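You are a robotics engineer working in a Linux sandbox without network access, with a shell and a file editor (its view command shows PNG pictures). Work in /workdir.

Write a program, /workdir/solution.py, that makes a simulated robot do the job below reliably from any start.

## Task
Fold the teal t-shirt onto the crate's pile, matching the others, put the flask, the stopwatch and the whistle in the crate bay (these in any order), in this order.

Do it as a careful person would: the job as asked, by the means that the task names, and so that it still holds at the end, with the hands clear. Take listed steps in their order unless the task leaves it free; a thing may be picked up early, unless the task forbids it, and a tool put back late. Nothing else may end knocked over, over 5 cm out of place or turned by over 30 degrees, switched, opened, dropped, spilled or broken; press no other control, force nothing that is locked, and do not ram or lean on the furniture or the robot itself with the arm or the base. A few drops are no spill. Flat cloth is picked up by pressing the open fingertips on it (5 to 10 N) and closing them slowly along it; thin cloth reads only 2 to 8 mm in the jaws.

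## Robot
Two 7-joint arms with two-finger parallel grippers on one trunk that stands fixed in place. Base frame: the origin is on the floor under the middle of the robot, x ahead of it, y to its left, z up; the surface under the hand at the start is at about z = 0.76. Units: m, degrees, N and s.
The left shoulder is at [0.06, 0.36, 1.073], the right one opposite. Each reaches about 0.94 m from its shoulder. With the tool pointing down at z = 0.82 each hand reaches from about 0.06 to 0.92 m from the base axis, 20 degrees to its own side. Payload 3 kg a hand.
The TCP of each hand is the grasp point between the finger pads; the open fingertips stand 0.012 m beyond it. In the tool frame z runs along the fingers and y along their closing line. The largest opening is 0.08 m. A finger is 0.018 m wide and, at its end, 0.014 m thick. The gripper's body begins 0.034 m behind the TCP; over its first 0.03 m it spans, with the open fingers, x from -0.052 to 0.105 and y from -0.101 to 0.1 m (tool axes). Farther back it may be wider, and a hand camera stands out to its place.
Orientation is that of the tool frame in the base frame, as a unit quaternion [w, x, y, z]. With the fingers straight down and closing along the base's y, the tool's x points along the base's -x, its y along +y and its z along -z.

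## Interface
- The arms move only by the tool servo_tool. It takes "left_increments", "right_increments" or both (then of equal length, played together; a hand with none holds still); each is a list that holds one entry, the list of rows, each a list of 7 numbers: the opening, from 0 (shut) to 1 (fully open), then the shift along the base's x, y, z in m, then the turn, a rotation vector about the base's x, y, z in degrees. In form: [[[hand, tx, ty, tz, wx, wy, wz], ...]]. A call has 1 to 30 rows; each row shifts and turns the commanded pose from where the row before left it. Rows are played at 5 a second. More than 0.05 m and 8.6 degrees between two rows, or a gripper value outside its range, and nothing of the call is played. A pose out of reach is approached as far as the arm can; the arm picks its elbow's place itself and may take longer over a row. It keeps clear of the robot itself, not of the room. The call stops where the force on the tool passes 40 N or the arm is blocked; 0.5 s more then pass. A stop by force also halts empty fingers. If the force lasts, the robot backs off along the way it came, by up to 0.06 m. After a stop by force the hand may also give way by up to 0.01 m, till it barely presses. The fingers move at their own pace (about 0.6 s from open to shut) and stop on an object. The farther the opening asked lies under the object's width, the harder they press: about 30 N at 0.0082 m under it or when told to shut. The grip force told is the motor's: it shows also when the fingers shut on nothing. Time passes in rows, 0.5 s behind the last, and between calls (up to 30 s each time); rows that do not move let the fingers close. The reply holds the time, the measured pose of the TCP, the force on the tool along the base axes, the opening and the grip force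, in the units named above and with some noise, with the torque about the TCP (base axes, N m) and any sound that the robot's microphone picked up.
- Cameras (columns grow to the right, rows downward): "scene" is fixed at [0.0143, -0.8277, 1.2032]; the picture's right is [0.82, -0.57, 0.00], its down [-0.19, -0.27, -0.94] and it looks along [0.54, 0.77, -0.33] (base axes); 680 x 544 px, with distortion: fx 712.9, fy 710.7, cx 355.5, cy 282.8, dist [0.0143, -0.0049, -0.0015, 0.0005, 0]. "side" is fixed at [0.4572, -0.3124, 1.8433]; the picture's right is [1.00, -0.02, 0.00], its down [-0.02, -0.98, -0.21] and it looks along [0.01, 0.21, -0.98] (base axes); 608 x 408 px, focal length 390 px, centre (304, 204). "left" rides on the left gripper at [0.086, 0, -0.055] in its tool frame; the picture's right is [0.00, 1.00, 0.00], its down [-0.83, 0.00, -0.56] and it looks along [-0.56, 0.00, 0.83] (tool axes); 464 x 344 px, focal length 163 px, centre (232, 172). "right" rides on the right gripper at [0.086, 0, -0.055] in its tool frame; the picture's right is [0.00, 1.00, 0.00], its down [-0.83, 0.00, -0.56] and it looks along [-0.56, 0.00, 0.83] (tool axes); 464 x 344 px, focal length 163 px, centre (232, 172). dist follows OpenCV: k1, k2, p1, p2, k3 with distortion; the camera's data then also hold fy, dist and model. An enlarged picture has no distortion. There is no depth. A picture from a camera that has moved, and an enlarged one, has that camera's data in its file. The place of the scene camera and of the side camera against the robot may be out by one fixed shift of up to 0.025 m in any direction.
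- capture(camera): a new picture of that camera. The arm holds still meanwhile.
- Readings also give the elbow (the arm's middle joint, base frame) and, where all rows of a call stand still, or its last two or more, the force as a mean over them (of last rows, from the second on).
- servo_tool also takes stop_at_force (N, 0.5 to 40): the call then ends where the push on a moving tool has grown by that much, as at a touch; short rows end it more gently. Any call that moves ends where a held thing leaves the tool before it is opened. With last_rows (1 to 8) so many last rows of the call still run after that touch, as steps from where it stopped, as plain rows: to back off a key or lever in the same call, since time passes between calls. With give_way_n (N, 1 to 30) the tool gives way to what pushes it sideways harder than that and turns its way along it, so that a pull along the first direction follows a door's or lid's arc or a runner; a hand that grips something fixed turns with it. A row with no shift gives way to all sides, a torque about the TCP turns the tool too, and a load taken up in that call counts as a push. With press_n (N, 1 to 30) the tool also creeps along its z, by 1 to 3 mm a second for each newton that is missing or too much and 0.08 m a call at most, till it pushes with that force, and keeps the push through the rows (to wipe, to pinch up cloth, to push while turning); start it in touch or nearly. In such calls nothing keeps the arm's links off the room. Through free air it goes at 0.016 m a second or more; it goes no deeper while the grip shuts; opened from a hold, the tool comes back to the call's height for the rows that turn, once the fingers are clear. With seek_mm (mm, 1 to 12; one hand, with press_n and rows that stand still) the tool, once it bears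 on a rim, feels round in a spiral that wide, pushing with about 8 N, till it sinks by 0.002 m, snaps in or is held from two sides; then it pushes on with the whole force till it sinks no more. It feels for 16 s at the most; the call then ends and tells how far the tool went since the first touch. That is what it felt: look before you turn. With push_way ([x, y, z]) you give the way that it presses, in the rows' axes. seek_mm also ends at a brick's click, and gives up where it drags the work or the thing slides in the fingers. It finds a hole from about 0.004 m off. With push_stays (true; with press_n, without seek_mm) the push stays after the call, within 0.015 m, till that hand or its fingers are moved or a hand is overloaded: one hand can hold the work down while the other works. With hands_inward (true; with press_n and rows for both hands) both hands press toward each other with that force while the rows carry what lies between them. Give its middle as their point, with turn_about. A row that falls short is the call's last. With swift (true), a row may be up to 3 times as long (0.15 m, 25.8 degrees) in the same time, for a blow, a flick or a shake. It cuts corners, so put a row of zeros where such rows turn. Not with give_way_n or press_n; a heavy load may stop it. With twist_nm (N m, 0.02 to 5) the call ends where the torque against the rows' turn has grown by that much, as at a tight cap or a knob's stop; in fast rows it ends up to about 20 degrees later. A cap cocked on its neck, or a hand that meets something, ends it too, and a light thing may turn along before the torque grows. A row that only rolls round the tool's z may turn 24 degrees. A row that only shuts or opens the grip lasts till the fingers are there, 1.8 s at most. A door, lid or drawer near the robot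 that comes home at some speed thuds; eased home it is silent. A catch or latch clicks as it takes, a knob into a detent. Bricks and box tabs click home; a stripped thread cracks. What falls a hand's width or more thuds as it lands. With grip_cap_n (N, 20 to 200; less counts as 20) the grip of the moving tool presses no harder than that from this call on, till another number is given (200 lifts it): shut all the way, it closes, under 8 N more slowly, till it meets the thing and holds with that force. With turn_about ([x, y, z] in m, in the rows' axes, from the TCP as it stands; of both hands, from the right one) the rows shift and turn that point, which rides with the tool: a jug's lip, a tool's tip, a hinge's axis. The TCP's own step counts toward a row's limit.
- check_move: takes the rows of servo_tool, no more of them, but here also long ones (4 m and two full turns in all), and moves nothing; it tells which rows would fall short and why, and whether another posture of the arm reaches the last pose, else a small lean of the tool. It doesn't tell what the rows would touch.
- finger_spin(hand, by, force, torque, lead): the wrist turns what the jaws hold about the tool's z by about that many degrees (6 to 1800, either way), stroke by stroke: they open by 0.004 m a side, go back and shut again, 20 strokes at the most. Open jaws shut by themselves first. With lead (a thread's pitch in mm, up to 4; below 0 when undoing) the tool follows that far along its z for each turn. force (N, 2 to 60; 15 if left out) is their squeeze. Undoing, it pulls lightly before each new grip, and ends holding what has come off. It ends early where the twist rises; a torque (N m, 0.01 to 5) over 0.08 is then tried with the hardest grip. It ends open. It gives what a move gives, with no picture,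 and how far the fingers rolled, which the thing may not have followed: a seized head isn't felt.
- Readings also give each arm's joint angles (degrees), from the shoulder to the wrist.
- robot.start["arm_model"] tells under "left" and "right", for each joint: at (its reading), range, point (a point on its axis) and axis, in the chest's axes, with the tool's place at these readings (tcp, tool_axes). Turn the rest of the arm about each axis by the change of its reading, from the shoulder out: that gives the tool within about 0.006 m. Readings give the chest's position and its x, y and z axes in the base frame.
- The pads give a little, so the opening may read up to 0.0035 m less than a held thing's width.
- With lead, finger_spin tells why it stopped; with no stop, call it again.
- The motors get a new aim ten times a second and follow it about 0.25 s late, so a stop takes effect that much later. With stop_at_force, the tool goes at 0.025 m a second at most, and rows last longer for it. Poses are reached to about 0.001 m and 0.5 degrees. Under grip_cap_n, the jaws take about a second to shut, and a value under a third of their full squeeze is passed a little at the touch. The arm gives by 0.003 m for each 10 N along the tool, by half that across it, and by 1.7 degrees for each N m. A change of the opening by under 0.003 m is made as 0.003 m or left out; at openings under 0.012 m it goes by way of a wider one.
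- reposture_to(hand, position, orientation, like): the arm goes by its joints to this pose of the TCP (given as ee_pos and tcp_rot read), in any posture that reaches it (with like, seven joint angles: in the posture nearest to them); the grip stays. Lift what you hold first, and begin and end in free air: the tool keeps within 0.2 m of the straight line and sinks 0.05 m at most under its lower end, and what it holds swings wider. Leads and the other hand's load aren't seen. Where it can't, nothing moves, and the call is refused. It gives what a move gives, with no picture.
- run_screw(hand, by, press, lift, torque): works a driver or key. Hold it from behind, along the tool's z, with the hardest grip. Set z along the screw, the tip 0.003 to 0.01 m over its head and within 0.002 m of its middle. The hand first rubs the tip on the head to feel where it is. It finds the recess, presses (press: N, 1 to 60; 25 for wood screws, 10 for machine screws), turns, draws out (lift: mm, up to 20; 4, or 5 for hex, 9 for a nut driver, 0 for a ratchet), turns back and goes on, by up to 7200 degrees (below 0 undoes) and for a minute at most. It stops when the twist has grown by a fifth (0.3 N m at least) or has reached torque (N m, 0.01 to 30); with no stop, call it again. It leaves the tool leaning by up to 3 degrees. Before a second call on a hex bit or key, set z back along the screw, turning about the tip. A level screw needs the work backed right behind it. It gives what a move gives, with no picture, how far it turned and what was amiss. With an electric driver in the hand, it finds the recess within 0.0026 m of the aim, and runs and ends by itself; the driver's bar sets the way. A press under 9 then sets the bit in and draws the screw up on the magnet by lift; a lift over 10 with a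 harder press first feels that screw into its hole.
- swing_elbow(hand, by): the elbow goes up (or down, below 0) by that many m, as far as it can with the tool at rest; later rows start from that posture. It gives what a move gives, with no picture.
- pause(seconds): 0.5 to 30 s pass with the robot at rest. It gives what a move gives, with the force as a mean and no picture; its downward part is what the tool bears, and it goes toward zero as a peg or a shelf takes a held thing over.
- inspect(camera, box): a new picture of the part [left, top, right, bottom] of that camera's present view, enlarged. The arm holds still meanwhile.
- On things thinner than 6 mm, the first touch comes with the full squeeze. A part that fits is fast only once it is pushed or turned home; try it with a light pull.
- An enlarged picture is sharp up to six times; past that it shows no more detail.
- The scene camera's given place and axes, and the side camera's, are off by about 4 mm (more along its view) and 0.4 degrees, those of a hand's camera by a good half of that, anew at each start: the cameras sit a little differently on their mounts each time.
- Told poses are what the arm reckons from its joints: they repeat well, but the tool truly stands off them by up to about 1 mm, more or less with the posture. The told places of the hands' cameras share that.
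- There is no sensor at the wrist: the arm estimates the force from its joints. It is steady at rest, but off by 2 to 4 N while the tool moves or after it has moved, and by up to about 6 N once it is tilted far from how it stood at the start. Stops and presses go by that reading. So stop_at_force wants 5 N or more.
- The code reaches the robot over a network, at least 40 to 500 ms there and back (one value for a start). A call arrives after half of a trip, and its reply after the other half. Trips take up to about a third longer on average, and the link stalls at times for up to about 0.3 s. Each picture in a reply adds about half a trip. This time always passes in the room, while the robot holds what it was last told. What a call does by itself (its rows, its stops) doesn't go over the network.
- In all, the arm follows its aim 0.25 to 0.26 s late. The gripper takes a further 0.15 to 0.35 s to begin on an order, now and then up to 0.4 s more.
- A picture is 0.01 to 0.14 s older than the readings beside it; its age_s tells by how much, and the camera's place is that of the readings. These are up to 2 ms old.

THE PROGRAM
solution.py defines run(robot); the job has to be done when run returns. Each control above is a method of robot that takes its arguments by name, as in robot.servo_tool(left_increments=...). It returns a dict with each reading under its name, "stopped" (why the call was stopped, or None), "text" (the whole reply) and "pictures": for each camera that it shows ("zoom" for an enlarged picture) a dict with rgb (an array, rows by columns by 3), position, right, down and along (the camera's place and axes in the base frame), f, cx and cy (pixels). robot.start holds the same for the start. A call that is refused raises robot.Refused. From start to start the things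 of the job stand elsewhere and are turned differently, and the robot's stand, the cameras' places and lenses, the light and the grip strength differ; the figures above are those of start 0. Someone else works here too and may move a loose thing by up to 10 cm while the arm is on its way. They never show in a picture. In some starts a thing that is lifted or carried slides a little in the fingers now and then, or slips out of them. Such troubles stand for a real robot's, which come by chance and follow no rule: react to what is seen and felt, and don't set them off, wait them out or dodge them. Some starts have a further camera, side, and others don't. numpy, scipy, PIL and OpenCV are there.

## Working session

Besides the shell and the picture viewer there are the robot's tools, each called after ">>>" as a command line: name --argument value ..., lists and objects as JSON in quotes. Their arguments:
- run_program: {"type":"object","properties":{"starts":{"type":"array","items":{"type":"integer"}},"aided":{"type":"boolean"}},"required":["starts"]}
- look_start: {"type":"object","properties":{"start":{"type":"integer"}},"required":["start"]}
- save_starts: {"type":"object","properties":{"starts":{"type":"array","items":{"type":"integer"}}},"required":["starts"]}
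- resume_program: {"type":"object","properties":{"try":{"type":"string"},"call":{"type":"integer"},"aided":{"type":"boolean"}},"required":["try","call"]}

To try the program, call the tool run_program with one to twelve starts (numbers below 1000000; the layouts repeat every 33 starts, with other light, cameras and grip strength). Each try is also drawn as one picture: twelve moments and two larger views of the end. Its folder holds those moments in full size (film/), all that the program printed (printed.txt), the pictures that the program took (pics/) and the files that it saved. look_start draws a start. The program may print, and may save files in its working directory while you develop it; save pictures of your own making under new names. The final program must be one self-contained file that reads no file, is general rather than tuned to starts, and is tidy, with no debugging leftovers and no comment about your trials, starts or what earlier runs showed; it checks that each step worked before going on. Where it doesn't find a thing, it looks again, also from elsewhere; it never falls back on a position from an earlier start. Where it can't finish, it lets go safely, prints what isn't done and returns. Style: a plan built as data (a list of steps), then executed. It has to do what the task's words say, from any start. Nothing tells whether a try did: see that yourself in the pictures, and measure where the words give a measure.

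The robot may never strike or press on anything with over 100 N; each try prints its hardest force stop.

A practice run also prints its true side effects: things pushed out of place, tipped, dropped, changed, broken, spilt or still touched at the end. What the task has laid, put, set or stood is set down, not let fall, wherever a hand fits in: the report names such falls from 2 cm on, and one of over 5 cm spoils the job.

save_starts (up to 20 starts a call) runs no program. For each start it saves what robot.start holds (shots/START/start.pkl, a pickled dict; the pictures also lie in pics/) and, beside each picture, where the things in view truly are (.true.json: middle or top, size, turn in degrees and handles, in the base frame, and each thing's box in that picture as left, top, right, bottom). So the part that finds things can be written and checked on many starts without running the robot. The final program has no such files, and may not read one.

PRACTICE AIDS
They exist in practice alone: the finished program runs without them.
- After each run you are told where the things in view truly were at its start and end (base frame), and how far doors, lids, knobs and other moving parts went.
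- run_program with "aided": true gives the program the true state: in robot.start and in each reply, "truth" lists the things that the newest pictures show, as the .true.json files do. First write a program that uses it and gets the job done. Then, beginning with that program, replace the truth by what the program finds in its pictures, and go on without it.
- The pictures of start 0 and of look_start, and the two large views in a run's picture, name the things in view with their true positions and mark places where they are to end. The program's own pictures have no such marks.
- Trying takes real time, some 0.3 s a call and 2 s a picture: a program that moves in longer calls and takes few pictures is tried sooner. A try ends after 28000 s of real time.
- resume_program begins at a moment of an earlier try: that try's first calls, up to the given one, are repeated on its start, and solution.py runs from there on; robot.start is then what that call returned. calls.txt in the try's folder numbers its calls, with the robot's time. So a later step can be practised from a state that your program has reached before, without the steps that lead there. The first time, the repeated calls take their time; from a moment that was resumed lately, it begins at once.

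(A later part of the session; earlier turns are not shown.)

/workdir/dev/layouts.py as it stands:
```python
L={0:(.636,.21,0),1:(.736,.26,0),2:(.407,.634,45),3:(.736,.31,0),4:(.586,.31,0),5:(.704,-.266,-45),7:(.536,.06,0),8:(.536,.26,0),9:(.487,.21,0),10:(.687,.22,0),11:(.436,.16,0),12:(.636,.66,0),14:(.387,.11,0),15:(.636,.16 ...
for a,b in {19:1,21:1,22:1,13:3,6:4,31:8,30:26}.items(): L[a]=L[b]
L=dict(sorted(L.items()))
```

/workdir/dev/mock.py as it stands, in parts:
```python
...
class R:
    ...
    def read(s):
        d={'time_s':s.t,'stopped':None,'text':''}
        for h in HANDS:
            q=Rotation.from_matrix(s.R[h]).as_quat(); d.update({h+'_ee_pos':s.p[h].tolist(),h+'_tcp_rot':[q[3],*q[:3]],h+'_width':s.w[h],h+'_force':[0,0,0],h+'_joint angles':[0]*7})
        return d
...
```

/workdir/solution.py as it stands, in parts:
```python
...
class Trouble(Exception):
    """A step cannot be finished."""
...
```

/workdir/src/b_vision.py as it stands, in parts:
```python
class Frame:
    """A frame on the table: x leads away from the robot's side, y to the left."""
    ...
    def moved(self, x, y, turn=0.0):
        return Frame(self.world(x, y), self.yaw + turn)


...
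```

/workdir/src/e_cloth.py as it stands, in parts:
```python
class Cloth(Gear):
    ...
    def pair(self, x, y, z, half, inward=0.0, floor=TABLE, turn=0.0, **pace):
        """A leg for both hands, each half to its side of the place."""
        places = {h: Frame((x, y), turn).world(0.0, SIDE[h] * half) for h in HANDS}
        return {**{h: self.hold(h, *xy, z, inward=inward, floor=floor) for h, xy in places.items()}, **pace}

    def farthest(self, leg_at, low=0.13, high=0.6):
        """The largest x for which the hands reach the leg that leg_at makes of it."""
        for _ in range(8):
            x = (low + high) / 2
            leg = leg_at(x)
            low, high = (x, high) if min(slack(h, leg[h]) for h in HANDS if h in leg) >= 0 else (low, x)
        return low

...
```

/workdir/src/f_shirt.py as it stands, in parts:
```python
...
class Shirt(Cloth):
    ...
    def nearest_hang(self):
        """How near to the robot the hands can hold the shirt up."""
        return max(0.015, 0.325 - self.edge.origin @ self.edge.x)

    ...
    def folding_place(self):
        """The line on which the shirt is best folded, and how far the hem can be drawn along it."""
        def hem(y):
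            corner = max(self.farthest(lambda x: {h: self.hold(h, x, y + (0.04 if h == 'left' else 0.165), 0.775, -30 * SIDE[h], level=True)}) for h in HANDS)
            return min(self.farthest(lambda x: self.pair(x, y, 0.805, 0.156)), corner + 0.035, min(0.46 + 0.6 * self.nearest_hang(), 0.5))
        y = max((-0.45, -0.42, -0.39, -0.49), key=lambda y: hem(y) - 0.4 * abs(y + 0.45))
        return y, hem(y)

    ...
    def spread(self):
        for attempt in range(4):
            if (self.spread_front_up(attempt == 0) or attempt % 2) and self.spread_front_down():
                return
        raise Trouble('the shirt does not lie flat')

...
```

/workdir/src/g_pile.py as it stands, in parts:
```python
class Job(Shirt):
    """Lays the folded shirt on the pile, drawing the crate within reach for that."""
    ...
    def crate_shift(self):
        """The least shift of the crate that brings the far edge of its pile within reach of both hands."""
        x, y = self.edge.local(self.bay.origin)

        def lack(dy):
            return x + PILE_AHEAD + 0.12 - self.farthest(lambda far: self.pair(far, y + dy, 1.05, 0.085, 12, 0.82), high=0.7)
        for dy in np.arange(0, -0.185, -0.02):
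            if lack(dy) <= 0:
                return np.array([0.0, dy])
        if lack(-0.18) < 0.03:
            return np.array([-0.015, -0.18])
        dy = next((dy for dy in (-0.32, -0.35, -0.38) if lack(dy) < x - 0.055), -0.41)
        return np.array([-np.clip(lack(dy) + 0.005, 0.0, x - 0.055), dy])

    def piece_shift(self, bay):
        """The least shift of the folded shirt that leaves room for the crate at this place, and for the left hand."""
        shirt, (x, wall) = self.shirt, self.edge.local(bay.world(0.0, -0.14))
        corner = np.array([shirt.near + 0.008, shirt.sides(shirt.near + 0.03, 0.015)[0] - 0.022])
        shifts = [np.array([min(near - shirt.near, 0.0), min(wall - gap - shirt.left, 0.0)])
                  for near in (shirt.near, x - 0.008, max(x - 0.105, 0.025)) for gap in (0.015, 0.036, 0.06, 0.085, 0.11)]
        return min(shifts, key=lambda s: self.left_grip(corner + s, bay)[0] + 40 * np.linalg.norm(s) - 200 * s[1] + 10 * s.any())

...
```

```bash
cd /workdir && cat src/c_room.py src/d_gear.py
```

```text
class Room(Arms):
    """Looks round, and keeps what it has found."""

    def __init__(self, robot):
        super().__init__(robot)
        self.bay = self.edge = None

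    def go(self, *legs, **options):
        return self.follow(legs, **options)

    def untwist(self, hand):
        """Brings the elbow back over the line from shoulder to wrist; the hand must be in free air."""
        joints, p = self.reading[hand + '_joint angles'], self.aim[hand]
        if abs(joints[2]) < 18 or p[2] < 0.95:
            return
        side, way = (1 if hand == 'right' else -1), bearing(hand, p)
        like = [side * way, joints[1], 0.0, joints[3], 0.0, joints[5], float(np.clip(side * (way - p[3]), -200, 200))]
        try:
            self.reading = self.robot.reposture_to(hand=hand, position=list(self.reading[hand + '_ee_pos']), orientation=list(self.reading[hand + '_tcp_rot']), like=[float(a) for a in like])
        except self.robot.Refused:
            pass

    def rest(self, hand, busy=0.0):
        """A pose out of the way of the other hand, which works at y = busy."""
        out = np.clip(0.5 + SIDE[hand] * busy, 0.48, 0.78)
        return pose([0.55 - 0.3 * out, SIDE[hand] * out], 1.15, 0.0, grip=self.aim[hand][6])

    def travel(self, goals, clear=0.97):
        """Takes empty hands to their goals over everything on the table; a hand without a goal makes room."""
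        goals = {h: goals[h] if h in goals else self.rest(h, round(goals[other(h)][1], 1)) for h in HANDS}
        goals = {h: p for h, p in goals.items() if abs(p - self.aim[h]).max() > 0.002}
        far = [h for h, p in goals.items() if np.linalg.norm(p[:2] - self.aim[h][:2]) > 0.12 or abs(p[3] - self.aim[h][3]) > 30]
        legs = [{h: self.at(h, z=clear) for h in far if self.aim[h][2] < clear - 0.01},
                {h: np.array([*p[:2], max(p[2], clear) if h in far else p[2], *p[3:]]) for h, p in goals.items()},
                {h: goals[h] for h in far if goals[h][2] < clear}]
        stopped = self.go(*filter(None, legs)) if goals else None
        for h in goals:
            self.untwist(h)
        return stopped

    def best_hand(self, *places, measure=ease):
        """The hand that works most easily at all these places."""
        def comfort(hand):
            return min(0.06, *(measure(hand, pose(xy, 0.88, 0.0)) for xy in places)) - 0.01 * np.linalg.norm(places[-1] - SHOULDER[hand][:2])
        return max(HANDS, key=comfort)

    def picture(self, hand):
        return View(self.robot.capture(camera=hand)['pictures'][hand], self.edge)

    def close_up(self, hand, view, xy, z, radius):
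        """An enlarged picture round a place that the hand's last view shows."""
        corners = view.pixel(xy + radius * direction(np.arange(0, 360, 45)).T, z)
        size = np.array(view.rgb.shape[1::-1])
        low, high = np.clip(corners.min(0), 0, size), np.clip(corners.max(0), 0, size)
        if (high - low).min() < 30:
            return view
        return View(self.robot.inspect(camera=hand, box=[int(v) for v in (*low, *high)])['pictures']['zoom'], self.edge, view.wood)

    def look(self, xy, hand=None, z=1.2):
        """A view from above of the place xy."""
        hand = hand or self.best_hand(xy)
        yaw = 0.5 * bearing(hand, xy)
        for tilt in (16, 12, 22, 8, 28, 4, 0, -5, -10, -15, -20, -28):
            p = pose(xy + (0.009 * tilt - 0.077) * direction(yaw), z, yaw, -tilt * direction(yaw), 1.0)
            if ease(hand, p) > 0.01:
                break
        self.travel({hand: p})
        return self.picture(hand)

    def survey(self):
        """Finds the crate and the table's edge."""
        for turn, x in ((0, 0.42), (45, 0.42), (-45, 0.42), (0, 0.55)):
            self.travel({h: pose([x, y], 1.3, turn, grip=1.0) for h, y in zip(HANDS, (0.33, -0.33))})
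            leads = [find_crate(self.picture(h), np.array([0.65, y]), 0.66) for h, y in zip(HANDS, (0.33, -0.33))]
            for lead, _ in sorted(filter(None, leads), key=lambda fit: -fit[1]):
                for z in (1.14, 1.22):
                    view = self.look(lead.world(0.03, -0.03), z=z)
                    fit = find_crate(view, lead.world(PILE_AHEAD, 0), 0.3, lead)
                    self.edge = find_table_edge(view, fit[0]) if fit and fit[1] > 0.11 else None
                    if self.edge:
                        self.bay = fit[0]
                        return
        raise Trouble('the crate was not found')

    def find_bay(self):
        """Measures the crate's place anew."""
        for z, x in ((1.14, 0.03), (1.22, 0.1), (1.1, -0.03)):
            view = self.look(self.bay.world(x, 0), z=z)
            fit = find_crate(view, self.bay.world(PILE_AHEAD, 0), 0.3, self.bay)
            if fit and fit[1] > 0.09:
                if np.linalg.norm(fit[0].origin - self.bay.origin) > 0.006 or abs(wrap(fit[0].yaw - self.bay.yaw)) > 1.5:
                    self.bay = fit[0]
                return
        self.survey()


GEAR = {
    'flask': dict(find=find_flask, width=(0.036, 0.056), opening=1.0, radius=0.026, slot=0.1, hold=0.108),
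    'stopwatch': dict(find=find_stopwatch, width=(0.044, 0.058), opening=0.9, radius=0.034, slot=-0.033, hold=0.015),
    'whistle': dict(find=find_whistle, width=(0.011, 0.028), opening=0.47, radius=0.034, slot=-0.089, hold=0.015),
}
OUTLOOKS = [(-0.08, 0.0, 1.1, 0.2), (-0.04, 0.15, 1.06, 0.2), (-0.04, -0.15, 1.06, 0.2), (0.0, 0.0, 1.2, 0.32),
            (0.1, 0.3, 1.1, 0.25), (0.1, -0.3, 1.1, 0.25)]


class Gear(Room):
    """Puts the small things in the crate's bay."""

    def in_bay(self, xy):
        return bool((abs(self.bay.local(xy)) < [0.05, 0.134]).all())

    def spot(self, name, view, hand, centre, radius):
        """Place and direction of a thing, taken from an enlarged picture where that shows it."""
        find = GEAR[name]['find']
        rough = find(view, centre, radius)
        near = self.close_up(hand, view, rough[0] if rough else centre, BOARD + 0.02, 0.13 if rough else radius)
        return find(near, rough[0] if rough else centre, 0.04 if rough else radius) or rough

    def search(self, name, first):
        """Looks for a thing in front of the crate and farther round it, beginning with the given one of its outlooks."""
        for x, y, z, radius in np.roll(OUTLOOKS, -first, axis=0):
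            centre = self.bay.world(x, y)
            hand = self.best_hand(centre, self.bay.origin)
            view = self.look(centre, hand, z)
            found = self.spot(name, view, hand, centre, radius)
            if found:
                others = {n: GEAR[n]['find'](view, centre, radius) for n in GEAR if n != name}
                return found, {n: f[0] for n, f in others.items() if f}
        raise Trouble('the %s was not found' % name)

    def grasp_yaw(self, name, hand, xy, way, others):
        """The turn of the hand that grips the thing rightly and leaves the most room round fingers and body."""
        def room(yaw):
            frame = Frame(xy, yaw)
            fingers = frame.world(*np.meshgrid([-0.01, 0.01], np.array([-1, 1]) * (0.04 * GEAR[name]['opening'] + 0.016)))
            gaps = [(abs(self.bay.local(fingers) - [0.144, 0.0]) - [0.2, 0.14]).max(-1).min()]
            for n, place in others.items():
                tall = n == 'flask'
                outline = body(pose(xy, 0.0, yaw))[:, :2] if tall else fingers
                gaps.append(np.linalg.norm(outline - place, axis=-1).min() - GEAR[n]['radius'])
            return min(*gaps, 0.02) - 1e-5 * abs(wrap(yaw - self.bay.yaw))
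        if way is None:
            return bearing(hand, xy)
        offsets = (0, 180) if name == 'whistle' else (0, 15, -15, 30, -30, 180, 165, 195, 150, 210)
        yaws = [way + o + 360 * k for o in offsets for k in (-2, -1, 0, 1)]
        yaws = [y for y in yaws if wrist_allows(hand, xy, y)]
        return max(yaws, key=lambda y: room(y) - 1e-5 * abs(y - self.bay.yaw))

    def touch_down(self, hand, lowest):
        """Lowers the hand till it, or what it holds, meets something, and eases off."""
        rows = [[self.aim[hand][6], 0, 0, -0.004, 0, 0, 0]] * min(max(int(np.ceil((self.place(hand)[2] - lowest) / 0.004)), 1), 28)
        self.send({hand: rows}, stop_at_force=7)
        self.aim[hand][:3] = self.place(hand)

    def pick(self, name, hand, xy, way, others):
        """Takes the thing up; gives the pose at which it was gripped, or None if it is not in the hand."""
        kind = GEAR[name]
        for _ in range(4):
            yaw = self.grasp_yaw(name, hand, xy, way, others)
            self.travel({hand: reach(hand, xy, BOARD + kind['hold'] + 0.1, yaw, 1.0)})
            found = self.spot(name, self.picture(hand), hand, xy, 0.13)
            if not found:
                return None
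            moved = np.linalg.norm(found[0] - xy)
            xy, way = found
            if moved < 0.015:
                break
        if way is not None:
            yaw = min((self.grasp_yaw(name, hand, xy, way, others) + 180 * k for k in (-2, -1, 0, 1, 2)), key=lambda y: abs(y - yaw))
        z = BOARD + kind['hold']
        above = [{hand: reach(hand, xy, z + rise, yaw, kind['opening'], True), 'step': 0.025, 'rows': 3} for rise in (0.05, 0.012 * (name != 'flask'))]
        if self.go(*above):
            return None
        if name != 'flask':
            self.touch_down(hand, TABLE + 0.008)
            self.go({hand: self.at(hand, z=self.aim[hand][2] + 0.002)})
        taken = self.at(hand, grip=0.0)
        self.go({hand: taken, 'rows': 4}, grip_cap_n=40)
        if self.holds(name, hand):
            self.go({hand: raised(taken, 0.03), 'step': 0.015}, {hand: raised(taken, 0.09)})
        return taken if self.holds(name, hand) else None

    def holds(self, name, hand):
        low, high = GEAR[name]['width']
        return low < self.width(hand) < high

    def set_down(self, name, hand, taken):
        """Lowers the thing in its slot as level as it lay; if it meets something, tries a little aside, and at last takes it back."""
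        slot, floor = GEAR[name]['slot'], BAY_FLOOR + GEAR[name]['hold']
        xy = self.bay.world(0.0, slot)
        yaws = [y for y in self.bay.yaw + np.array([0, -180, 180]) if wrist_allows(hand, xy, y)]
        yaw = yaws[0] if abs(yaws[0] - bearing(hand, xy)) < 100 else yaws[-1]
        lean, over = taken[4:6] @ direction(taken[3]) * direction(yaw), max(taken[2] + 0.09, 0.95)
        self.go({hand: self.at(hand, z=over)}, {hand: reach(hand, xy, over, yaw, lean=lean), 'step': 0.035})
        for x, y in ((0.0, 0.0), (0.0, -0.006), (-0.01, 0.005), (0.01, -0.004), (0.0, -0.012)):
            if not self.holds(name, hand):
                break
            xy = self.bay.world(x, slot + y * np.sign(slot if name != 'stopwatch' else 1))
            above = reach(hand, xy, floor + 0.06, yaw, level=True, lean=lean)
            if not self.go({hand: self.at(hand, z=max(self.aim[hand][2], above[2]))}, {hand: above, 'step': 0.025}):
                self.touch_down(hand, floor - 0.02)
                if self.aim[hand][2] < floor + (0.02 if name == 'flask' else 0.009):
                    break
        else:
            self.go({hand: self.at(hand, z=over)}, {hand: raised(taken, over - taken[2])}, {hand: raised(taken, 0.03)})
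            self.touch_down(hand, taken[2] - 0.01)
        self.open_and_leave(hand)

    def open_and_leave(self, hand):
        grip = min((self.width(hand) + 0.008) / 0.08, 1.0)
        self.go({hand: self.at(hand, grip=grip), 'rows': 4})
        self.go({hand: self.at(hand, z=self.aim[hand][2] + 0.05), 'step': 0.02}, {hand: self.at(hand, z=max(self.aim[hand][2] + 0.06, 0.98))})

    def free_hands(self):
        """Sets down whatever a hand still holds, and lifts the hands clear."""
        for hand in HANDS:
            if self.aim[hand][6] == 0 and self.width(hand) > 0.001:
                self.touch_down(hand, TABLE + 0.015)
            if self.aim[hand][6] == 0 or self.aim[hand][2] < 0.95:
                self.open_and_leave(hand)

    def stow(self, name):
        """Puts one thing in the bay, and looks that it lies there."""
        for attempt in range(6):
            self.find_bay()
            (xy, way), others = self.search(name, attempt // 2)
            if self.in_bay(xy):
                return
            if attempt == 5:
                break
            hand = self.best_hand(xy, self.bay.world(0.0, GEAR[name]['slot']), self.bay.origin, measure=slack if way is None else ease)
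            taken = self.pick(name, hand, xy, way, others)
            if taken is None:
                self.open_and_leave(hand)
            else:
                self.set_down(name, hand, taken)
        raise Trouble('the %s is not in the bay' % name)
```

```bash
cd /workdir && cat src/e_cloth.py src/f_shirt.py; cat dev/wrap.py dev/f4.py dev/mk.sh
```

```text
class Cloth(Gear):
    """Handles cloth; places are given in the frame of the table's edge."""

    def __init__(self, robot):
        super().__init__(robot)
        self.shirt = self.flask = None

    def hold(self, hand, x, y, z, yaw=None, grip=0.0, level=False, inward=0.0, floor=TABLE):
        """A pose that reaches the place; if not told otherwise the fingers close along x and the camera points outwards."""
        yaw = -90.0 * SIDE[hand] if yaw is None else yaw
        return reach(hand, self.edge.world(x, y), z, self.edge.yaw + yaw, grip, level, floor, -inward * SIDE[hand] * self.edge.y)

    def pair(self, x, y, z, half, inward=0.0, floor=TABLE, turn=0.0, **pace):
        """A leg for both hands, each half to its side of the place."""
        places = {h: Frame((x, y), turn).world(0.0, SIDE[h] * half) for h in HANDS}
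        return {**{h: self.hold(h, *xy, z, inward=inward, floor=floor) for h, xy in places.items()}, **pace}

    def farthest(self, leg_at, low=0.13, high=0.6):
        """The largest x for which the hands reach the leg that leg_at makes of it."""
        for _ in range(8):
            x = (low + high) / 2
            leg = leg_at(x)
            low, high = (x, high) if min(slack(h, leg[h]) for h in HANDS if h in leg) >= 0 else (low, x)
        return low

    def clearance(self, p, bay=None):
        """How far the gripper's body at pose p stays clear of the crate and the flask; the camera may dip into the bay."""
        points = body(p)
        x, y = (bay or self.bay).local(points).T
        gaps = np.max([abs(x - 0.144) - 0.2, abs(y) - 0.14, points[:, 2] - np.where(x < 0.085, BAY_RIM, PILE_TOP)], 0)
        gaps = np.where(BODY[:, 0] > 0.06, np.maximum(gaps, np.minimum(0.05 - abs(x), 0.134 - abs(y))), gaps)
        if self.flask is not None:
            beside = np.linalg.norm(points[:, :2] - self.flask, axis=1) - GEAR['flask']['radius'] - 0.008
            gaps = np.minimum(gaps, np.maximum(beside, points[:, 2] - BOARD - FLASK_HEIGHT))
        return gaps.min()

    def strain(self, hand, p, bay=None):
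        """A cost for pose p, in degrees of lean; it is large where the hand cannot go there."""
        lack = max(-slack(hand, p), 0) + max(0.012 - self.clearance(p, bay), 0) + (not wrist_allows(hand, p, p[3]))
        return np.hypot(p[4], p[5]) + 3000 * lack

    def see(self, x, y, z=0.768):
        """Takes the shirt's outline from above, and notes where the flask stands."""
        for height, aside in ((1.2, 0.0), (1.28, -0.15), (1.28, 0.15)):
            centre = np.array([x, y + aside])
            place = self.edge.world(*centre)
            hand = 'right' if slack('right', pose(place, 1.2, 0.0)) > -0.1 else 'left'
            view = self.look(place, hand, height)
            flask = find_flask(view, self.edge.world(0.06, -0.08), 0.2)
            self.flask = flask[0] if flask else self.flask
            shirt = find_shirt(view, self.edge, self.bay, centre, z)
            if shirt:
                self.shirt = shirt
                return shirt
        raise Trouble('the shirt was not found')

    def grab(self, spots, opening=0.5, z=0.78, push=8, inward=0.0, thickest=0.0062):
        """Pinches cloth; spots gives for each hand the place, the yaw and the way to go farther in after a miss."""
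        todo, misses = list(spots), dict.fromkeys(spots, 0)
        for attempt in range(3):
            low = {h: self.hold(h, *(np.add(xy, 0.008 * misses[h] * np.array(deeper))), z, yaw, opening + 0.1 * misses[h], True, inward * (abs(yaw) == 90))
                   for h, (xy, yaw, deeper) in spots.items() if h in todo}
            rise = {h: 0.07 if not attempt else 0.0 if self.has_cloth(h) else 0.02 for h in todo}
            self.go({**{h: raised(p, rise[h]) for h, p in low.items()}, 'rows': 3}, {**low, 'step': 0.035})
            if max(self.place(h)[2] for h in todo) > z + 0.025:
                break
            self.pinch(todo, push + attempt)
            misses = {h: n + (self.width(h) < 0.0018) for h, n in misses.items()}
            todo = [h for h in todo if not self.has_cloth(h) or not (attempt or 0.0018 < self.width(h) < thickest)]
            if not todo:
                return True
        self.let_go(list(spots))
        return False

    def has_cloth(self, hand):
        return 0.0007 < self.width(hand) < 0.016

    def approach(self, spots, opening, inward=0.0):
        """Brings empty hands over the places that they are to pinch."""
        wide = 0.06 * (len(spots) - 1)
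        self.travel({h: self.hold(h, xy[0], xy[1] + SIDE[h] * wide, 0.96, yaw, opening, inward=inward) for h, (xy, yaw, _) in spots.items()})

    def let_go(self, hands, opening=0.4):
        self.go({**{h: self.at(h, grip=opening) for h in hands}, 'rows': 4}, {h: self.at(h, grip=opening, z=self.aim[h][2] + 0.07) for h in hands})

    def fold_over(self, start, end):
        """With one hand, takes the cloth's edge at start and lays it down at end."""
        start, end = np.array(start), np.array(end)

        def effort(choice):
            hand, yaw = choice
            first, last = self.hold(hand, *start, 0.775, yaw, level=True), self.hold(hand, *end, 0.787, yaw)
            return self.strain(hand, first) + 0.3 * self.strain(hand, last) + 0.3 * abs(wrap(yaw, 180)) + 0.05 * abs(yaw) + 8 * (hand == 'left')
        hand, yaw = min(((h, y) for h in HANDS for y in (0, 20, -20, 40, -40, 65, -65, 90, -90, -180 * SIDE[h])), key=effort)
        spots = {hand: (start, yaw, unit(end - start))}
        self.approach(spots, 0.5)
        if self.grab(spots):
            apex, foot = 0.4 * np.linalg.norm(end - start), self.aim[hand][2]
            self.go(*({hand: self.hold(hand, *(start + f * (end - start)), foot + f * (0.787 - foot) + k * apex, yaw), 'step': 0.035}
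                      for f, k in ((0.15, 0.5), (0.5, 1.0), (0.85, 0.55), (1.0, 0.0))))
            self.let_go([hand])

    def carry(self, *legs):
        """Moves both hands with cloth in them; a leg that falls short does not keep the next ones from being tried."""
        legs = list(legs)
        while legs and self.go(*legs) and all(map(self.has_cloth, HANDS)):
            gaps = [sum(np.linalg.norm(leg[h][:3] - self.place(h)) for h in HANDS) for leg in legs]
            legs = legs[int(np.argmin(gaps)) + 1:]
        return all(map(self.has_cloth, HANDS))


SHIRT_LENGTH, SHIRT_WIDTH, SLEEVE_LINE = 0.478, 0.344, -0.445


class Shirt(Cloth):
    """Spreads and folds the shirt."""

    line = hem = None

    def nearest_hang(self):
        """How near to the robot the hands can hold the shirt up."""
        return max(0.015, 0.325 - self.edge.origin @ self.edge.x)

    def least_lean(self, hand, xy, yaws=(-90, -80, -70, -60, -50)):
        """Of these yaws the first with which the hand pinches there nearly upright, else the best; and its lean."""
        def lean(yaw):
            return self.strain(hand, self.hold(hand, *xy, 0.775, yaw, level=True))
        yaw = min(yaws, key=lambda y: max(lean(y), 20))
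        return yaw, lean(yaw)

    def fetch(self, xy, least):
        """With the right hand, draws a place of the shirt to the left till the left hand reaches it; gives where it then lies."""
        def handy(place):
            return self.least_lean('left', place)[1] < 30 and np.linalg.norm(self.edge.world(*place) - SHOULDER['right'][:2]) > 0.28
        shifts = sorted((np.array([k * d, d]) for d in np.arange(least, 0.3, 0.02) for k in (0.2, 0.0, 0.5, 0.8)), key=lambda s: round(s[1], 3))
        goal = next((xy + s for s in shifts if handy(xy + s)), xy)
        spots = {'right': (xy, 90, (0, -1))}
        if goal[1] > xy[1]:
            self.approach(spots, 0.45)
            if self.grab(spots, 0.45, 0.783, thickest=0.016):
                self.go({'right': self.at('right', z=0.79)}, {'right': self.hold('right', *(goal + [0, 0.008]), 0.785), 'step': 0.03})
                self.let_go(['right'])
            self.see(*self.shirt.middle, 0.765)
        return goal

    def take_sleeves(self, heaped):
        """Pinches the shirt's left and right ends; a heap is first drawn out by its near flap, which bares the other sleeve."""
        shirt = self.see(0.15, -0.55)
        left = self.fetch(shirt.near_flap(), 0.06) if heaped else self.fetch(shirt.tip((0, 1), 0.025), 0.0)
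        shirt = self.shirt
        left, right = shirt.rim(left, (0, 1), 0.017), shirt.rim(shirt.tip((0, -1), 0.014), (0, -1), 0.011)
        left[0], right[0] = max(left[0], 0.016), max(right[0], 0.016)
        yaw = self.least_lean('left', left)[0]
        spots = {'right': (right, 90, (0, 1)), 'left': (left, yaw, (0, -1))}
        if left[1] - right[1] < 0.16:
            return False
        self.approach(spots, 0.5, 12)
        if not self.grab(spots, 0.55, 0.783, inward=12, thickest=0.016):
            return False
        self.go({h: self.hold(h, *(xy + [0, 0.04 * SIDE[h]]), 0.86, yaw) for h, (xy, yaw, _) in spots.items()})
        return True

    def spread_front_up(self, heaped):
        """Hangs the shirt by its sleeves and draws it away over the table; tells whether the hem then lies straight."""
        if self.take_sleeves(heaped):
            x = self.nearest_hang()
            path = ((0.07, 1.05, 0.17), (0.0, 1.13, 0.225), (0.0, 1.04, 0.225), (0.04, 0.94, 0.225), (0.17, 0.85, 0.225), (0.315, 0.82, 0.225))
            if not self.carry(*(self.pair(x + ahead, SLEEVE_LINE, z, half) for ahead, z, half in path)):
                self.bring_back()
        self.let_go(HANDS, 0.7)
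        shirt = self.see(0.19, SLEEVE_LINE)
        widths = [-np.diff(shirt.sides(shirt.near + x))[0] for x in (0.035, 0.1)]
        return all(abs(w - SHIRT_WIDTH) < 0.022 for w in widths)

    def bring_back(self):
        """After a slip, lays what is still held down on the table."""
        for hand in filter(self.has_cloth, HANDS):
            self.go({other(hand): self.rest(other(hand))})
            self.go({hand: self.hold(hand, 0.36, SLEEVE_LINE + 0.1 * SIDE[hand], max(self.aim[hand][2], 1.0))},
                    {hand: self.hold(hand, 0.2, SLEEVE_LINE + 0.1 * SIDE[hand], 0.83), 'step': 0.035})

    def folding_place(self):
        """The line on which the shirt is best folded, and how far the hem can be drawn along it."""
        def hem(y):
            corner = max(self.farthest(lambda x: {h: self.hold(h, x, y + (0.04 if h == 'left' else 0.165), 0.775, -30 * SIDE[h], level=True)}) for h in HANDS)
            return min(self.farthest(lambda x: self.pair(x, y, 0.805, 0.156)), corner + 0.035, min(0.46 + 0.6 * self.nearest_hang(), 0.5))
        y = max((-0.45, -0.42, -0.39, -0.49), key=lambda y: hem(y) - 0.4 * abs(y + 0.45))
        return y, hem(y)

    def spread_front_down(self):
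        """Hangs the shirt by its hem and lays it down away from the robot; tells whether it then lies flat."""
        shirt, spots = self.shirt, {}
        for hand in HANDS:
            y = shirt.sides(shirt.near + 0.035)[HANDS.index(hand)] - SIDE[hand] * 0.017
            spots[hand] = (np.array([max(shirt.ends(y)[0] + 0.009, 0.016), y]), -90 * SIDE[hand], (1, 0))
        self.approach(spots, 0.62)
        if self.grab(spots, 0.62):
            half, (y, hem) = np.linalg.norm(spots['left'][0] - spots['right'][0]) / 2, self.folding_place()
            if hem < 0.46:
                path = ((-0.045, 1.25), (-0.015, 0.95), (0.085, 0.85), (hem, 0.805))
            else:
                path = ((0.015, 1.25), (0.025, 1.2), (0.285, 0.97), (hem, 0.795))
            first = self.nearest_hang()
            path = ((first + 0.1, 1.0), (max(first, 0.055), 1.27), *path)
            if not self.carry(*(self.pair(x, y, z, half, step=0.03 if z < 0.9 else 0.048) for x, z in path)):
                self.bring_back()
            self.let_go(HANDS)
        shirt = self.see(0.24, self.folding_place()[0])
        widths = [-np.diff(shirt.sides(shirt.far - x))[0] for x in (0.045, 0.1, 0.15)]
        return all(abs(w - SHIRT_WIDTH) < 0.022 for w in widths) and shirt.far - shirt.near > 0.3 and len(shirt.printed) < 150

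    def spread(self):
        for attempt in range(4):
            if (self.spread_front_up(attempt == 0) or attempt % 2) and self.spread_front_down():
                return
        raise Trouble('the shirt does not lie flat')

    def fold_side(self, x, side, crease, allowed, slant=0.0):
        """Folds the edge at x over a crease along the shirt, if it lies farther out than allowed."""
        out = side * (self.shirt.sides(x)[int(side < 0)] - self.line)
        if out > allowed:
            self.fold_over((x, self.line + side * (out - 0.011)), (max(x - slant, 0.027), self.line + side * (2 * crease - out + 0.007)))
        return out > allowed

    def look_along(self):
        return self.see(max(self.hem - 0.2, 0.16), self.line)

    def fold_at(self, x, crease, slant=0.0):
        for _ in range(3):
            if not any([self.fold_side(x, side, crease, 0.135, slant) for side in (1, -1)]):
                return
            self.look_along()

    def tuck(self, allowed=0.124):
        """Folds in whatever still sticks out at the sides."""
        for _ in range(3):
            xs = np.arange(max(self.shirt.near + 0.015, 0.027), self.shirt.far - 0.015, 0.005)
            out = ndimage.uniform_filter1d(np.array([self.shirt.sides(x) - self.line for x in xs]) * [1, -1], 3, axis=0)
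            if not any([self.fold_side(xs[out[:, k].argmax()], side, 0.1, allowed) for k, side in enumerate((1, -1))]):
                return
            self.look_along()

    def fold_sides(self):
        shirt = self.shirt
        self.line = shirt.sides(shirt.far - 0.07).mean()
        self.hem = max(shirt.ends(self.line)[1], shirt.near + SHIRT_LENGTH - 0.012 if shirt.near > 0.01 else 0.0)
        corner = self.farthest(lambda x: {'right': self.hold('right', x, self.line + 0.165, 0.775, 20, level=True, floor=TABLE + 0.004)})
        self.fold_at(np.clip(corner, self.hem - 0.06, self.hem - 0.035), 0.11)
        collar = self.hem - SHIRT_LENGTH
        self.fold_at(max(collar + 0.14, 0.027), np.interp(collar, [-0.09, -0.04], [0.092, 0.1]), 0.018)
        self.tuck()

    def left_grip(self, xy, bay=None):
        """The strain of the left hand at a pinch beside the right one, and the yaw that keeps it least."""
        poses = {yaw: self.hold('left', *xy, 0.78, yaw, level=True, inward=12 * (yaw == -90)) for yaw in (-90, -75, -60)}
        return min((self.strain('left', p, bay) + 0.8 * (yaw + 90), yaw) for yaw, p in poses.items())

    def take_pair(self, x_of, y, half, **how):
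        """Pinches with both hands, each half to its side of y and at the x that x_of gives there; gives their middle."""
        left, right = (np.array([x_of(y + SIDE[h] * half), y + SIDE[h] * half]) for h in HANDS)
        spots = {'left': (left, self.left_grip(left)[1], (1, 0)), 'right': (right, 90, (1, 0))}
        how = {'opening': 0.55, 'z': 0.783, 'inward': 12, **how}
        self.approach(spots, how['opening'], 12)
        if not self.grab(spots, **how):
            raise Trouble('the shirt could not be pinched')
        return np.mean([self.edge.local(self.place(h))[0] for h in HANDS])

    def hitch(self):
        """Draws a collar that hangs over the table's edge up onto the table."""
        by = 0.03 + SHIRT_LENGTH - self.hem
        x = self.take_pair(lambda y: 0.035, self.line, 0.08, thickest=0.016)
        self.carry(*(self.pair(x + ahead, self.line, z, 0.08, 12, step=0.03) for ahead, z in ((0.02, 0.81), (0.6 * by, 0.83), (by, 0.8))))
        self.let_go(HANDS)
        self.look_along()

    def fold_in_half(self):
        """Lays the collar on the hem; after a slip it takes the collar back and begins again."""
        for _ in range(3):
            for _ in range(2):
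                if min(self.shirt.ends(self.line + y)[0] for y in (0.075, -0.075)) < 0.004:
                    self.hitch()
            left, right = self.shirt.sides(self.shirt.near + 0.035)
            y, half = (left + right) / 2, np.clip((left - right) / 2 - 0.013, 0.07, 0.086)
            x = self.take_pair(lambda y: max(self.shirt.ends(y)[0], 0.008) + 0.007, y, half)
            end = min(self.hem - 0.033, self.farthest(lambda x: self.pair(x, self.line, 0.8, half, 12)))
            path = ((-0.415, 0.83), (-0.375, 0.89), (-0.28, 0.95), (-0.19, 0.96), (-0.05, 0.875), (0.0, 0.8))
            laid = self.carry(*(self.pair(end + ahead, self.line, z, half, 12, step=0.033) for ahead, z in path))
            if not laid:
                self.go(self.pair(x, y, 0.8, half, 12, step=0.03))
            self.let_go(HANDS)
            if laid:
                self.see(end - 0.09, self.line, 0.778)
                return
            self.look_along()
            self.tuck()
        raise Trouble('the shirt kept slipping from the fingers')


# ---- development wrapper: logging and pictures only
import os, time, pickle, traceback
T0 = time.time(); LOG = open('log.txt', 'w'); NOW = {'t': 0.0, 'n': 0}
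START = os.getcwd().split('start')[-1].split('_')[0]
def log(*a): print('%5.0f %5.1f' % (time.time() - T0, NOW['t']), *a, file=LOG, flush=True)
def r3(v): return np.round(np.asarray(v, float), 3).tolist()
def ortho(pic, c, half, res, z, yaw):
    n = int(round(2 * half / res)); a = (np.arange(n) - n / 2) * res
    A, Bb = np.meshgrid(-a, -a, indexing='ij'); cs, sn = np.cos(np.radians(yaw)), np.sin(np.radians(yaw))
    d = np.stack([c[0] + cs * A - sn * Bb, c[1] + sn * A + cs * Bb, np.full_like(A, z)], -1) - pic['position']
    w = np.maximum(d @ pic['along'], 1e-3)
    im = cv2.remap(np.ascontiguousarray(pic['rgb'][:, :, ::-1]), (pic['cx'] - .5 + pic['f'] * (d @ pic['right']) / w).astype('f4'), (pic['cy'] - .5 + pic['f'] * (d @ pic['down']) / w).astype('f4'), cv2.INTER_CUBIC)
    for g in np.arange(-.3, .31, .1):
        for k in np.arange(-.3, .31, .1): cv2.drawMarker(im, (int(n / 2 + g / res), int(n / 2 + k / res)), (0, 0, 255), cv2.MARKER_CROSS, 4)
    return im
def _wrap(cls, name, after=None, quiet=False):
    f = getattr(cls, name)
    def g(self, *a, **k):
        if not quiet: log('>', name, *[r3(v) if isinstance(v, (np.ndarray, float)) else v for v in a if not isinstance(v, (View, Frame, dict)) and not callable(v)])
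        NOW.setdefault('stack', []).append(name)
        try: r = f(self, *a, **k)
        except Exception as e:
            log('  !', name, repr(e)); 
            if not isinstance(e, Trouble): log(traceback.format_exc())
            raise
        finally: NOW['stack'].pop()
        if after: after(self, r, *a, **k)
        return r
    setattr(cls, name, g)
def _sent(s, st, rows, **o):
    NOW['t'] = s.reading['time_s']
    log('   ', len(next(iter(rows.values()))), st or '', *['%s %s w%.4f f%s j3 %.0f' % (h[0], r3(s.place(h)), s.width(h), s.reading[h + '_force'], s.reading[h + '_joint angles'][2]) for h in rows])
def _went(s, st, *legs, **o):
    if st: log('STOPPED', st, {h: [round(float(slack(h, l[h])), 3) for l in legs if h in l] for h in HANDS}, [l[:200] for l in s.reading['text'].split('\n') if not l.startswith(('left_', 'right_', 'chest', 'time_s', 'truth', 'left joints', 'right joints'))][:2])
def _looked(s, v, xy, *a, **k):
    tag = (NOW['stack'] or ['top'])[-1] if (NOW['stack'] or ['top'])[-1] != 'see' else NOW['stack'][-2]
    NOW['n'] += 1; cloth = 'see' in NOW['stack']
    pickle.dump({'pic': v.camera, 'xy': xy, 'bay': s.bay and (s.bay.origin, s.bay.yaw), 'edge': s.edge and (s.edge.origin, s.edge.yaw)}, open('%02d_%s.pkl' % (NOW['n'], tag), 'wb'))
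    half = 0.36 if cloth else 0.26
    im = ortho(v.camera, xy, half, half / 240, 0.765 if cloth else 0.8, s.bay.yaw if s.bay else 0)
    cv2.putText(im, '%s %s' % (START, tag), (4, 22), 0, 0.8, (0, 0, 255), 2); cv2.imwrite('v%02d_%s.png' % (NOW['n'], tag), im)
_u = Room.untwist
def _untwist(s, h):
    j = s.reading[h + '_joint angles']; t = s.reading['time_s']; _u(s, h)
    if s.reading['time_s'] != t: log('untwist', h, j, '->', s.reading[h + '_joint angles'], 'dur %.1f' % (s.reading['time_s'] - t), s.reading['stopped'])
    elif abs(j[2]) > 18 and s.aim[h][2] > 0.95: log('untwist refused', h, j)
Room.untwist = _untwist
_wrap(Arms, 'send', _sent, True); _wrap(Room, 'go', _went, True); _wrap(Room, 'look', _looked, True)
_wrap(Arms, 'pinch', lambda s, r, hands, *a, **k: log('PINCH', *['%s w%.4f z%.4f lean%s yaw%.0f' % (h, s.width(h), s.place(h)[2], s.aim[h][4:6].round(), s.aim[h][3]) for h in hands]), True)
_wrap(Room, 'survey', lambda s, r: log('bay', r3(s.bay.origin), r3(s.bay.yaw), 'edge', r3(s.bay.local(s.edge.origin)), r3(s.edge.yaw)))
_wrap(Room, 'find_bay', lambda s, r: log('bay', r3(s.bay.origin), r3(s.bay.yaw)))
_wrap(Gear, 'spot', lambda s, r, n, *a: log('spot', n, r and (r3(r[0]), r[1] and round(r[1]))), True)
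for n in ('stow', 'search', 'set_down'): _wrap(Gear, n)
_wrap(Gear, 'pick', lambda s, r, *a: log('picked', r))
for n in ('spread', 'take_sleeves', 'spread_front_up', 'spread_front_down', 'bring_back', 'fold_sides', 'tuck', 'hitch', 'fold_in_half', 'folding_place'):
    _wrap(Shirt, n, lambda s, r, *a, n=n, **k: r is not None and log('=', n, r))
for n in ('crate_shift', 'free_hands', 'piece_shift', 'push_piece', 'slide_crate', 'draw_crate', 'return_crate', 'lay_on_pile', 'check_pile'):
    _wrap(Job, n, lambda s, r, *a, n=n, **k: r is not None and log('=', n, r))
_wrap(Cloth, 'fold_over')
def _seen(s, o, *a, **k):
    log('SEEN x', r3([o.near, o.far]), 'y', r3([o.left, o.right]), 'sides', [np.round(o.sides(x) * 1000).astype(int).tolist() for x in np.linspace(o.near + 0.03, o.far - 0.03, 5)], 'flask', s.flask is not None and r3(s.edge.local(s.flask)), 'print', len(o.printed), r3(o.printed.mean(0)) if len(o.printed) else '')
_wrap(Cloth, 'see', _seen, True)
def play(j, steps):
    for s in steps:
        try: s.action(j) if s.action.__name__ == '<lambda>' else getattr(j, s.action.__name__)()
        except Exception as e:
            log('FAILED', s.text, repr(e), traceback.format_exc()); print('failed', s.text); return
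def resumed(robot, pkl, z=0.768, yaws=(0, 0)):
    d = pickle.load(open(pkl, 'rb')); j = Job(robot); j.bay = Frame(*d['bay']); j.edge = Frame(*d['edge'])
    for h, y in zip(HANDS, yaws): j.settle_aim(h, [j.at(h, yaw=y, grip=0.0 if j.width(h) < 0.016 else min(1, j.width(h) / 0.08))])
    j.shirt = find_shirt(View(d['pic']), j.edge, j.bay, j.edge.local(d['xy']), z); NOW['stack'] = []; NOW['n'] = 50
    return j
def variant():
    q = open('/workdir/tmp/queue').read().split(); open('/workdir/tmp/queue', 'w').write(' '.join(q[1:])); log('VARIANT', q[0]); return q[0]
def snap(j, cam, tag, box=None):
    p = (j.robot.inspect(camera=cam, box=box)['pictures']['zoom'] if box else j.robot.capture(camera=cam)['pictures'][cam]); NOW['n'] += 1
    cv2.imwrite('s%02d_%s.png' % (NOW['n'], tag), p['rgb'][:, :, ::-1])
def spread(self):
    for attempt in range(2):
        if (self.spread_front_up(attempt == 0) or attempt) and self.spread_front_down(): return
    raise Trouble('not flat')
Job.spread = spread
PLAN = [s if s.action.__name__ == '<lambda>' else s._replace(action=getattr(Job, s.action.__name__)) for s in PLAN]
#!/bin/sh
cd /workdir; cat src/[a-g]_*.py dev/wrap.py "$@" > solution.py; python3 -c "import ast;ast.parse(open('solution.py').read())"
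```

```bash
cd /workdir && cat dev/t_piece.py; python3 - <<'E'
import re
p='src/g_pile.py'; s=open(p).read()
s=s.replace("""        dy = next((dy for dy in (-0.32, -0.35, -0.38) if lack(dy) < x - 0.055), -0.41)
        return np.array([-np.clip(lack(dy) + 0.005, 0.0, x - 0.055), dy])
""","""        dy = next((dy for dy in (-0.32, -0.34, -0.36, -0.38) if lack(dy) < x - 0.02), -0.4)
        return np.array([-np.clip(lack(dy) + 0.005, 0.0, x - 0.015), dy])
""")
open(p,'w').write(s)
E
python3 dev/t_piece.py
```

```text
exec(''.join(open(f).read() for f in sorted(__import__('glob').glob('src/[a-g]_*.py'))))
exec(open('dev/layouts.py').read())
import time
for k,(x,y,a) in L.items():
    if k in (2,5,25,19,21,22,13,6,31,30): continue
    j=Job.__new__(Job); j.bay=Frame((x,y),a); j.edge=j.bay.moved(-.185,0); j.flask=None
    t=time.time(); yy,hem=j.folding_place(); end=min(hem+0.01,j.farthest(lambda x:j.pair(x,yy,0.8,0.08,12)))
    g=np.stack(np.meshgrid(np.arange(end+.04-.235,end+.04,.002),np.arange(yy-.106,yy+.106,.002)),-1).reshape(-1,2); j.shirt=Outline(g,g[:0])
    c=j.crate_shift(); b=j.bay.moved(*c); s=j.piece_shift(b); cor=np.array([j.shirt.near+.008,j.shirt.left-.022])+s
    print(k,(x,y),'crate',c.round(3),'shift',s.round(3),'piece near %.3f right %.3f'%(j.shirt.near+s[0],j.shirt.right+s[1]),'grip',np.round(j.left_grip(cor,b)),'%.1fs'%(time.time()-t))
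0 (0.636, 0.21) crate [-0.015 -0.18 ] shift [ 0.   -0.07] piece near 0.174 right -0.566 grip [ 12. -90.] 0.8s
1 (0.736, 0.26) crate [-0.124 -0.32 ] shift [-0.029 -0.182] piece near 0.053 right -0.708 grip [ 16. -90.] 0.9s
3 (0.736, 0.31) crate [-0.107 -0.32 ] shift [-0.022 -0.152] piece near 0.070 right -0.708 grip [ 12. -90.] 0.8s
4 (0.586, 0.31) crate [ 0.   -0.18] shift [-0.066 -0.012] piece near 0.177 right -0.568 grip [ 12. -90.] 0.6s
7 (0.536, 0.06) crate [0. 0.] shift [0. 0.] piece near 0.157 right -0.496 grip [ 12. -90.] 0.3s
8 (0.536, 0.26) crate [ 0.   -0.04] shift [0. 0.] piece near 0.267 right -0.556 grip [ 12. -90.] 0.4s
9 (0.487, 0.21) crate [0. 0.] shift [0. 0.] piece near 0.282 right -0.556 grip [ 12. -90.] 0.3s
10 (0.687, 0.22) crate [-0.091 -0.32 ] shift [-0.042 -0.21 ] piece near 0.086 right -0.706 grip [ 31. -90.] 1.0s
11 (0.436, 0.16) crate [0. 0.] shift [0. 0.] piece near 0.291 right -0.556 grip [ 12. -90.] 0.2s
12 (0.636, 0.66) crate [-0.158 -0.36 ] shift [-0.154 -0.15 ] piece near 0.025 right -0.746 grip [ 12. -90.] 0.9s
14 (0.387, 0.11) crate [0. 0.] shift [0. 0.] piece near 0.297 right -0.556 grip [ 12. -90.] 0.2s
15 (0.636, 0.16) crate [ 0.   -0.16] shift [-0.062 -0.05 ] piece near 0.080 right -0.546 grip [ 12. -90.] 0.8s
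16 (0.686, 0.26) crate [-0.073 -0.32 ] shift [-0.015 -0.152] piece near 0.104 right -0.708 grip [ 16. -90.] 0.9s
17 (0.686, 0.21) crate [-0.095 -0.32 ] shift [-0.043 -0.21 ] piece near 0.082 right -0.706 grip [ 43. -90.] 0.9s
18 (0.486, 0.2) crate [0. 0.] shift [0. 0.] piece near 0.275 right -0.556 grip [ 12. -90.] 0.3s
20 (0.436, 0.06) crate [0. 0.] shift [0. 0.] piece near 0.223 right -0.526 grip [ 12. -90.] 0.3s
23 (0.586, 0.21) crate [ 0.   -0.08] shift [-0.143  0.   ] piece near 0.080 right -0.496 grip [ 12. -90.] 0.5s
24 (0.686, 0.41) crate [-0.087 -0.32 ] shift [-0.107 -0.182] piece near 0.090 right -0.708 grip [ 12. -90.] 0.9s
26 (0.636, 0.26) crate [-0.015 -0.18 ] shift [ 0.    -0.012] piece near 0.168 right -0.568 grip [ 12. -90.] 0.7s
27 (0.386, 0.01) crate [0. 0.] shift [0. 0.] piece near 0.220 right -0.526 grip [ 12. -90.] 0.2s
28 (0.436, -0.14) crate [0. 0.] shift [0. 0.] piece near -0.028 right -0.496 grip [ 12. -90.] 0.3s
29 (0.436, 0.26) crate [0. 0.] shift [0. 0.] piece near 0.315 right -0.556 grip [ 12. -90.] 0.2s
32 (0.486, 0.31) crate [ 0.   -0.02] shift [0. 0.] piece near 0.289 right -0.556 grip [ 12. -90.] 0.3s
```

```bash
cd /workdir && sed -i 's/max(x - 0.105, 0.025)) for gap/max(x - 0.105, 0.014)) for gap/' src/g_pile.py && cat > dev/t_hem.py <<'E'
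exec(''.join(open(f).read() for f in sorted(__import__('glob').glob('src/[a-g]_*.py'))))
exec(open('dev/layouts.py').read())
for k,(x,y,a) in L.items():
    j=Job.__new__(Job); j.bay=Frame((x,y),a); j.edge=j.bay.moved(-.185,0); j.flask=None
    yy,hem=j.folding_place(); end=j.farthest(lambda x:j.pair(x,yy,0.8,0.08,12),0.0)
    print(k,(x,y,a),'line',yy,'hem %.3f'%hem,'half-fold reach %.3f'%end,'hang %.3f'%j.nearest_hang())
E
python3 dev/t_hem.py; python3 dev/mock.py 2>&1 | tail -5
```

```text
0 (0.636, 0.21, 0) line -0.39 hem 0.411 half-fold reach 0.368 hang 0.015
1 (0.736, 0.26, 0) line -0.42 hem 0.319 half-fold reach 0.277 hang 0.015
2 (0.407, 0.634, 45) line -0.45 hem 0.130 half-fold reach 0.115 hang 0.015
3 (0.736, 0.31, 0) line -0.45 hem 0.308 half-fold reach 0.288 hang 0.015
4 (0.586, 0.31, 0) line -0.45 hem 0.459 half-fold reach 0.438 hang 0.015
5 (0.704, -0.266, -45) line -0.45 hem 0.132 half-fold reach 0.096 hang 0.015
6 (0.586, 0.31, 0) line -0.45 hem 0.459 half-fold reach 0.438 hang 0.015
7 (0.536, 0.06, 0) line -0.39 hem 0.424 half-fold reach 0.352 hang 0.015
8 (0.536, 0.26, 0) line -0.45 hem 0.469 half-fold reach 0.462 hang 0.015
9 (0.487, 0.21, 0) line -0.45 hem 0.474 half-fold reach 0.476 hang 0.023
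10 (0.687, 0.22, 0) line -0.39 hem 0.365 half-fold reach 0.323 hang 0.015
11 (0.436, 0.16, 0) line -0.45 hem 0.500 half-fold reach 0.485 hang 0.074
12 (0.636, 0.66, 0) line -0.49 hem 0.416 half-fold reach 0.375 hang 0.015
13 (0.736, 0.31, 0) line -0.45 hem 0.308 half-fold reach 0.288 hang 0.015
14 (0.387, 0.11, 0) line -0.45 hem 0.500 half-fold reach 0.492 hang 0.123
15 (0.636, 0.16, 0) line -0.39 hem 0.385 half-fold reach 0.338 hang 0.015
16 (0.686, 0.26, 0) line -0.45 hem 0.358 half-fold reach 0.312 hang 0.015
17 (0.686, 0.21, 0) line -0.39 hem 0.361 half-fold reach 0.319 hang 0.015
18 (0.486, 0.2, 0) line -0.45 hem 0.474 half-fold reach 0.471 hang 0.024
19 (0.736, 0.26, 0) line -0.42 hem 0.319 half-fold reach 0.277 hang 0.015
20 (0.436, 0.06, 0) line -0.42 hem 0.500 half-fold reach 0.420 hang 0.074
21 (0.736, 0.26, 0) line -0.42 hem 0.319 half-fold reach 0.277 hang 0.015
22 (0.736, 0.26, 0) line -0.42 hem 0.319 half-fold reach 0.277 hang 0.015
23 (0.586, 0.21, 0) line -0.39 hem 0.462 half-fold reach 0.420 hang 0.015
24 (0.686, 0.41, 0) line -0.42 hem 0.383 half-fold reach 0.391 hang 0.015
25 (0.74, -0.3, -45) line -0.45 hem 0.130 half-fold reach 0.047 hang 0.015
26 (0.636, 0.26, 0) line -0.45 hem 0.407 half-fold reach 0.363 hang 0.015
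27 (0.386, 0.01, 0) line -0.42 hem 0.500 half-fold reach 0.412 hang 0.124
28 (0.436, -0.14, 0) line -0.39 hem 0.315 half-fold reach 0.166 hang 0.074
29 (0.436, 0.26, 0) line -0.45 hem 0.500 half-fold reach 0.562 hang 0.074
30 (0.636, 0.26, 0) line -0.45 hem 0.407 half-fold reach 0.363 hang 0.015
31 (0.536, 0.26, 0) line -0.45 hem 0.469 half-fold reach 0.462 hang 0.015
32 (0.486, 0.31, 0) line -0.45 hem 0.474 half-fold reach 0.537 hang 0.024
  File "<string>", line 1130, in g
  File "<string>", line 722, in see
  File "<string>", line 1136, in g
  File "<string>", line 1145, in _looked
IndexError: list index out of range
```

```bash
cd /workdir && python3 - <<'E'
p='src/f_shirt.py'; s=open(p).read()
s=s.replace("""    def spread(self):
        for attempt in range(4):
""","""    def spread(self):
        if self.folding_place()[1] < 0.2:
            raise Trouble('it lies out of the reach of one hand')
        for attempt in range(4):
""")
open(p,'w').write(s)
p='dev/f4.py'; s=open(p).read()
s=s.replace("def spread(self):\n","def spread(self):\n    if self.folding_place()[1] < 0.2: raise Trouble('reach')\n")
open(p,'w').write(s)
E
sh dev/mk.sh dev/f4.py && python3 dev/mock.py 2>&1 | tail -8; cp solution.py tmp/sol_023.py
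```

```text
Traceback (most recent call last):
  File "/workdir/dev/mock.py", line 37, in <module>
    for s in PLAN[1:8]: s.action(j)
                        ~~~~~~~~^^^
  File "<string>", line 1132, in g
  File "<string>", line 1079, in check_pile
Trouble: the shirt does not match the pile
```

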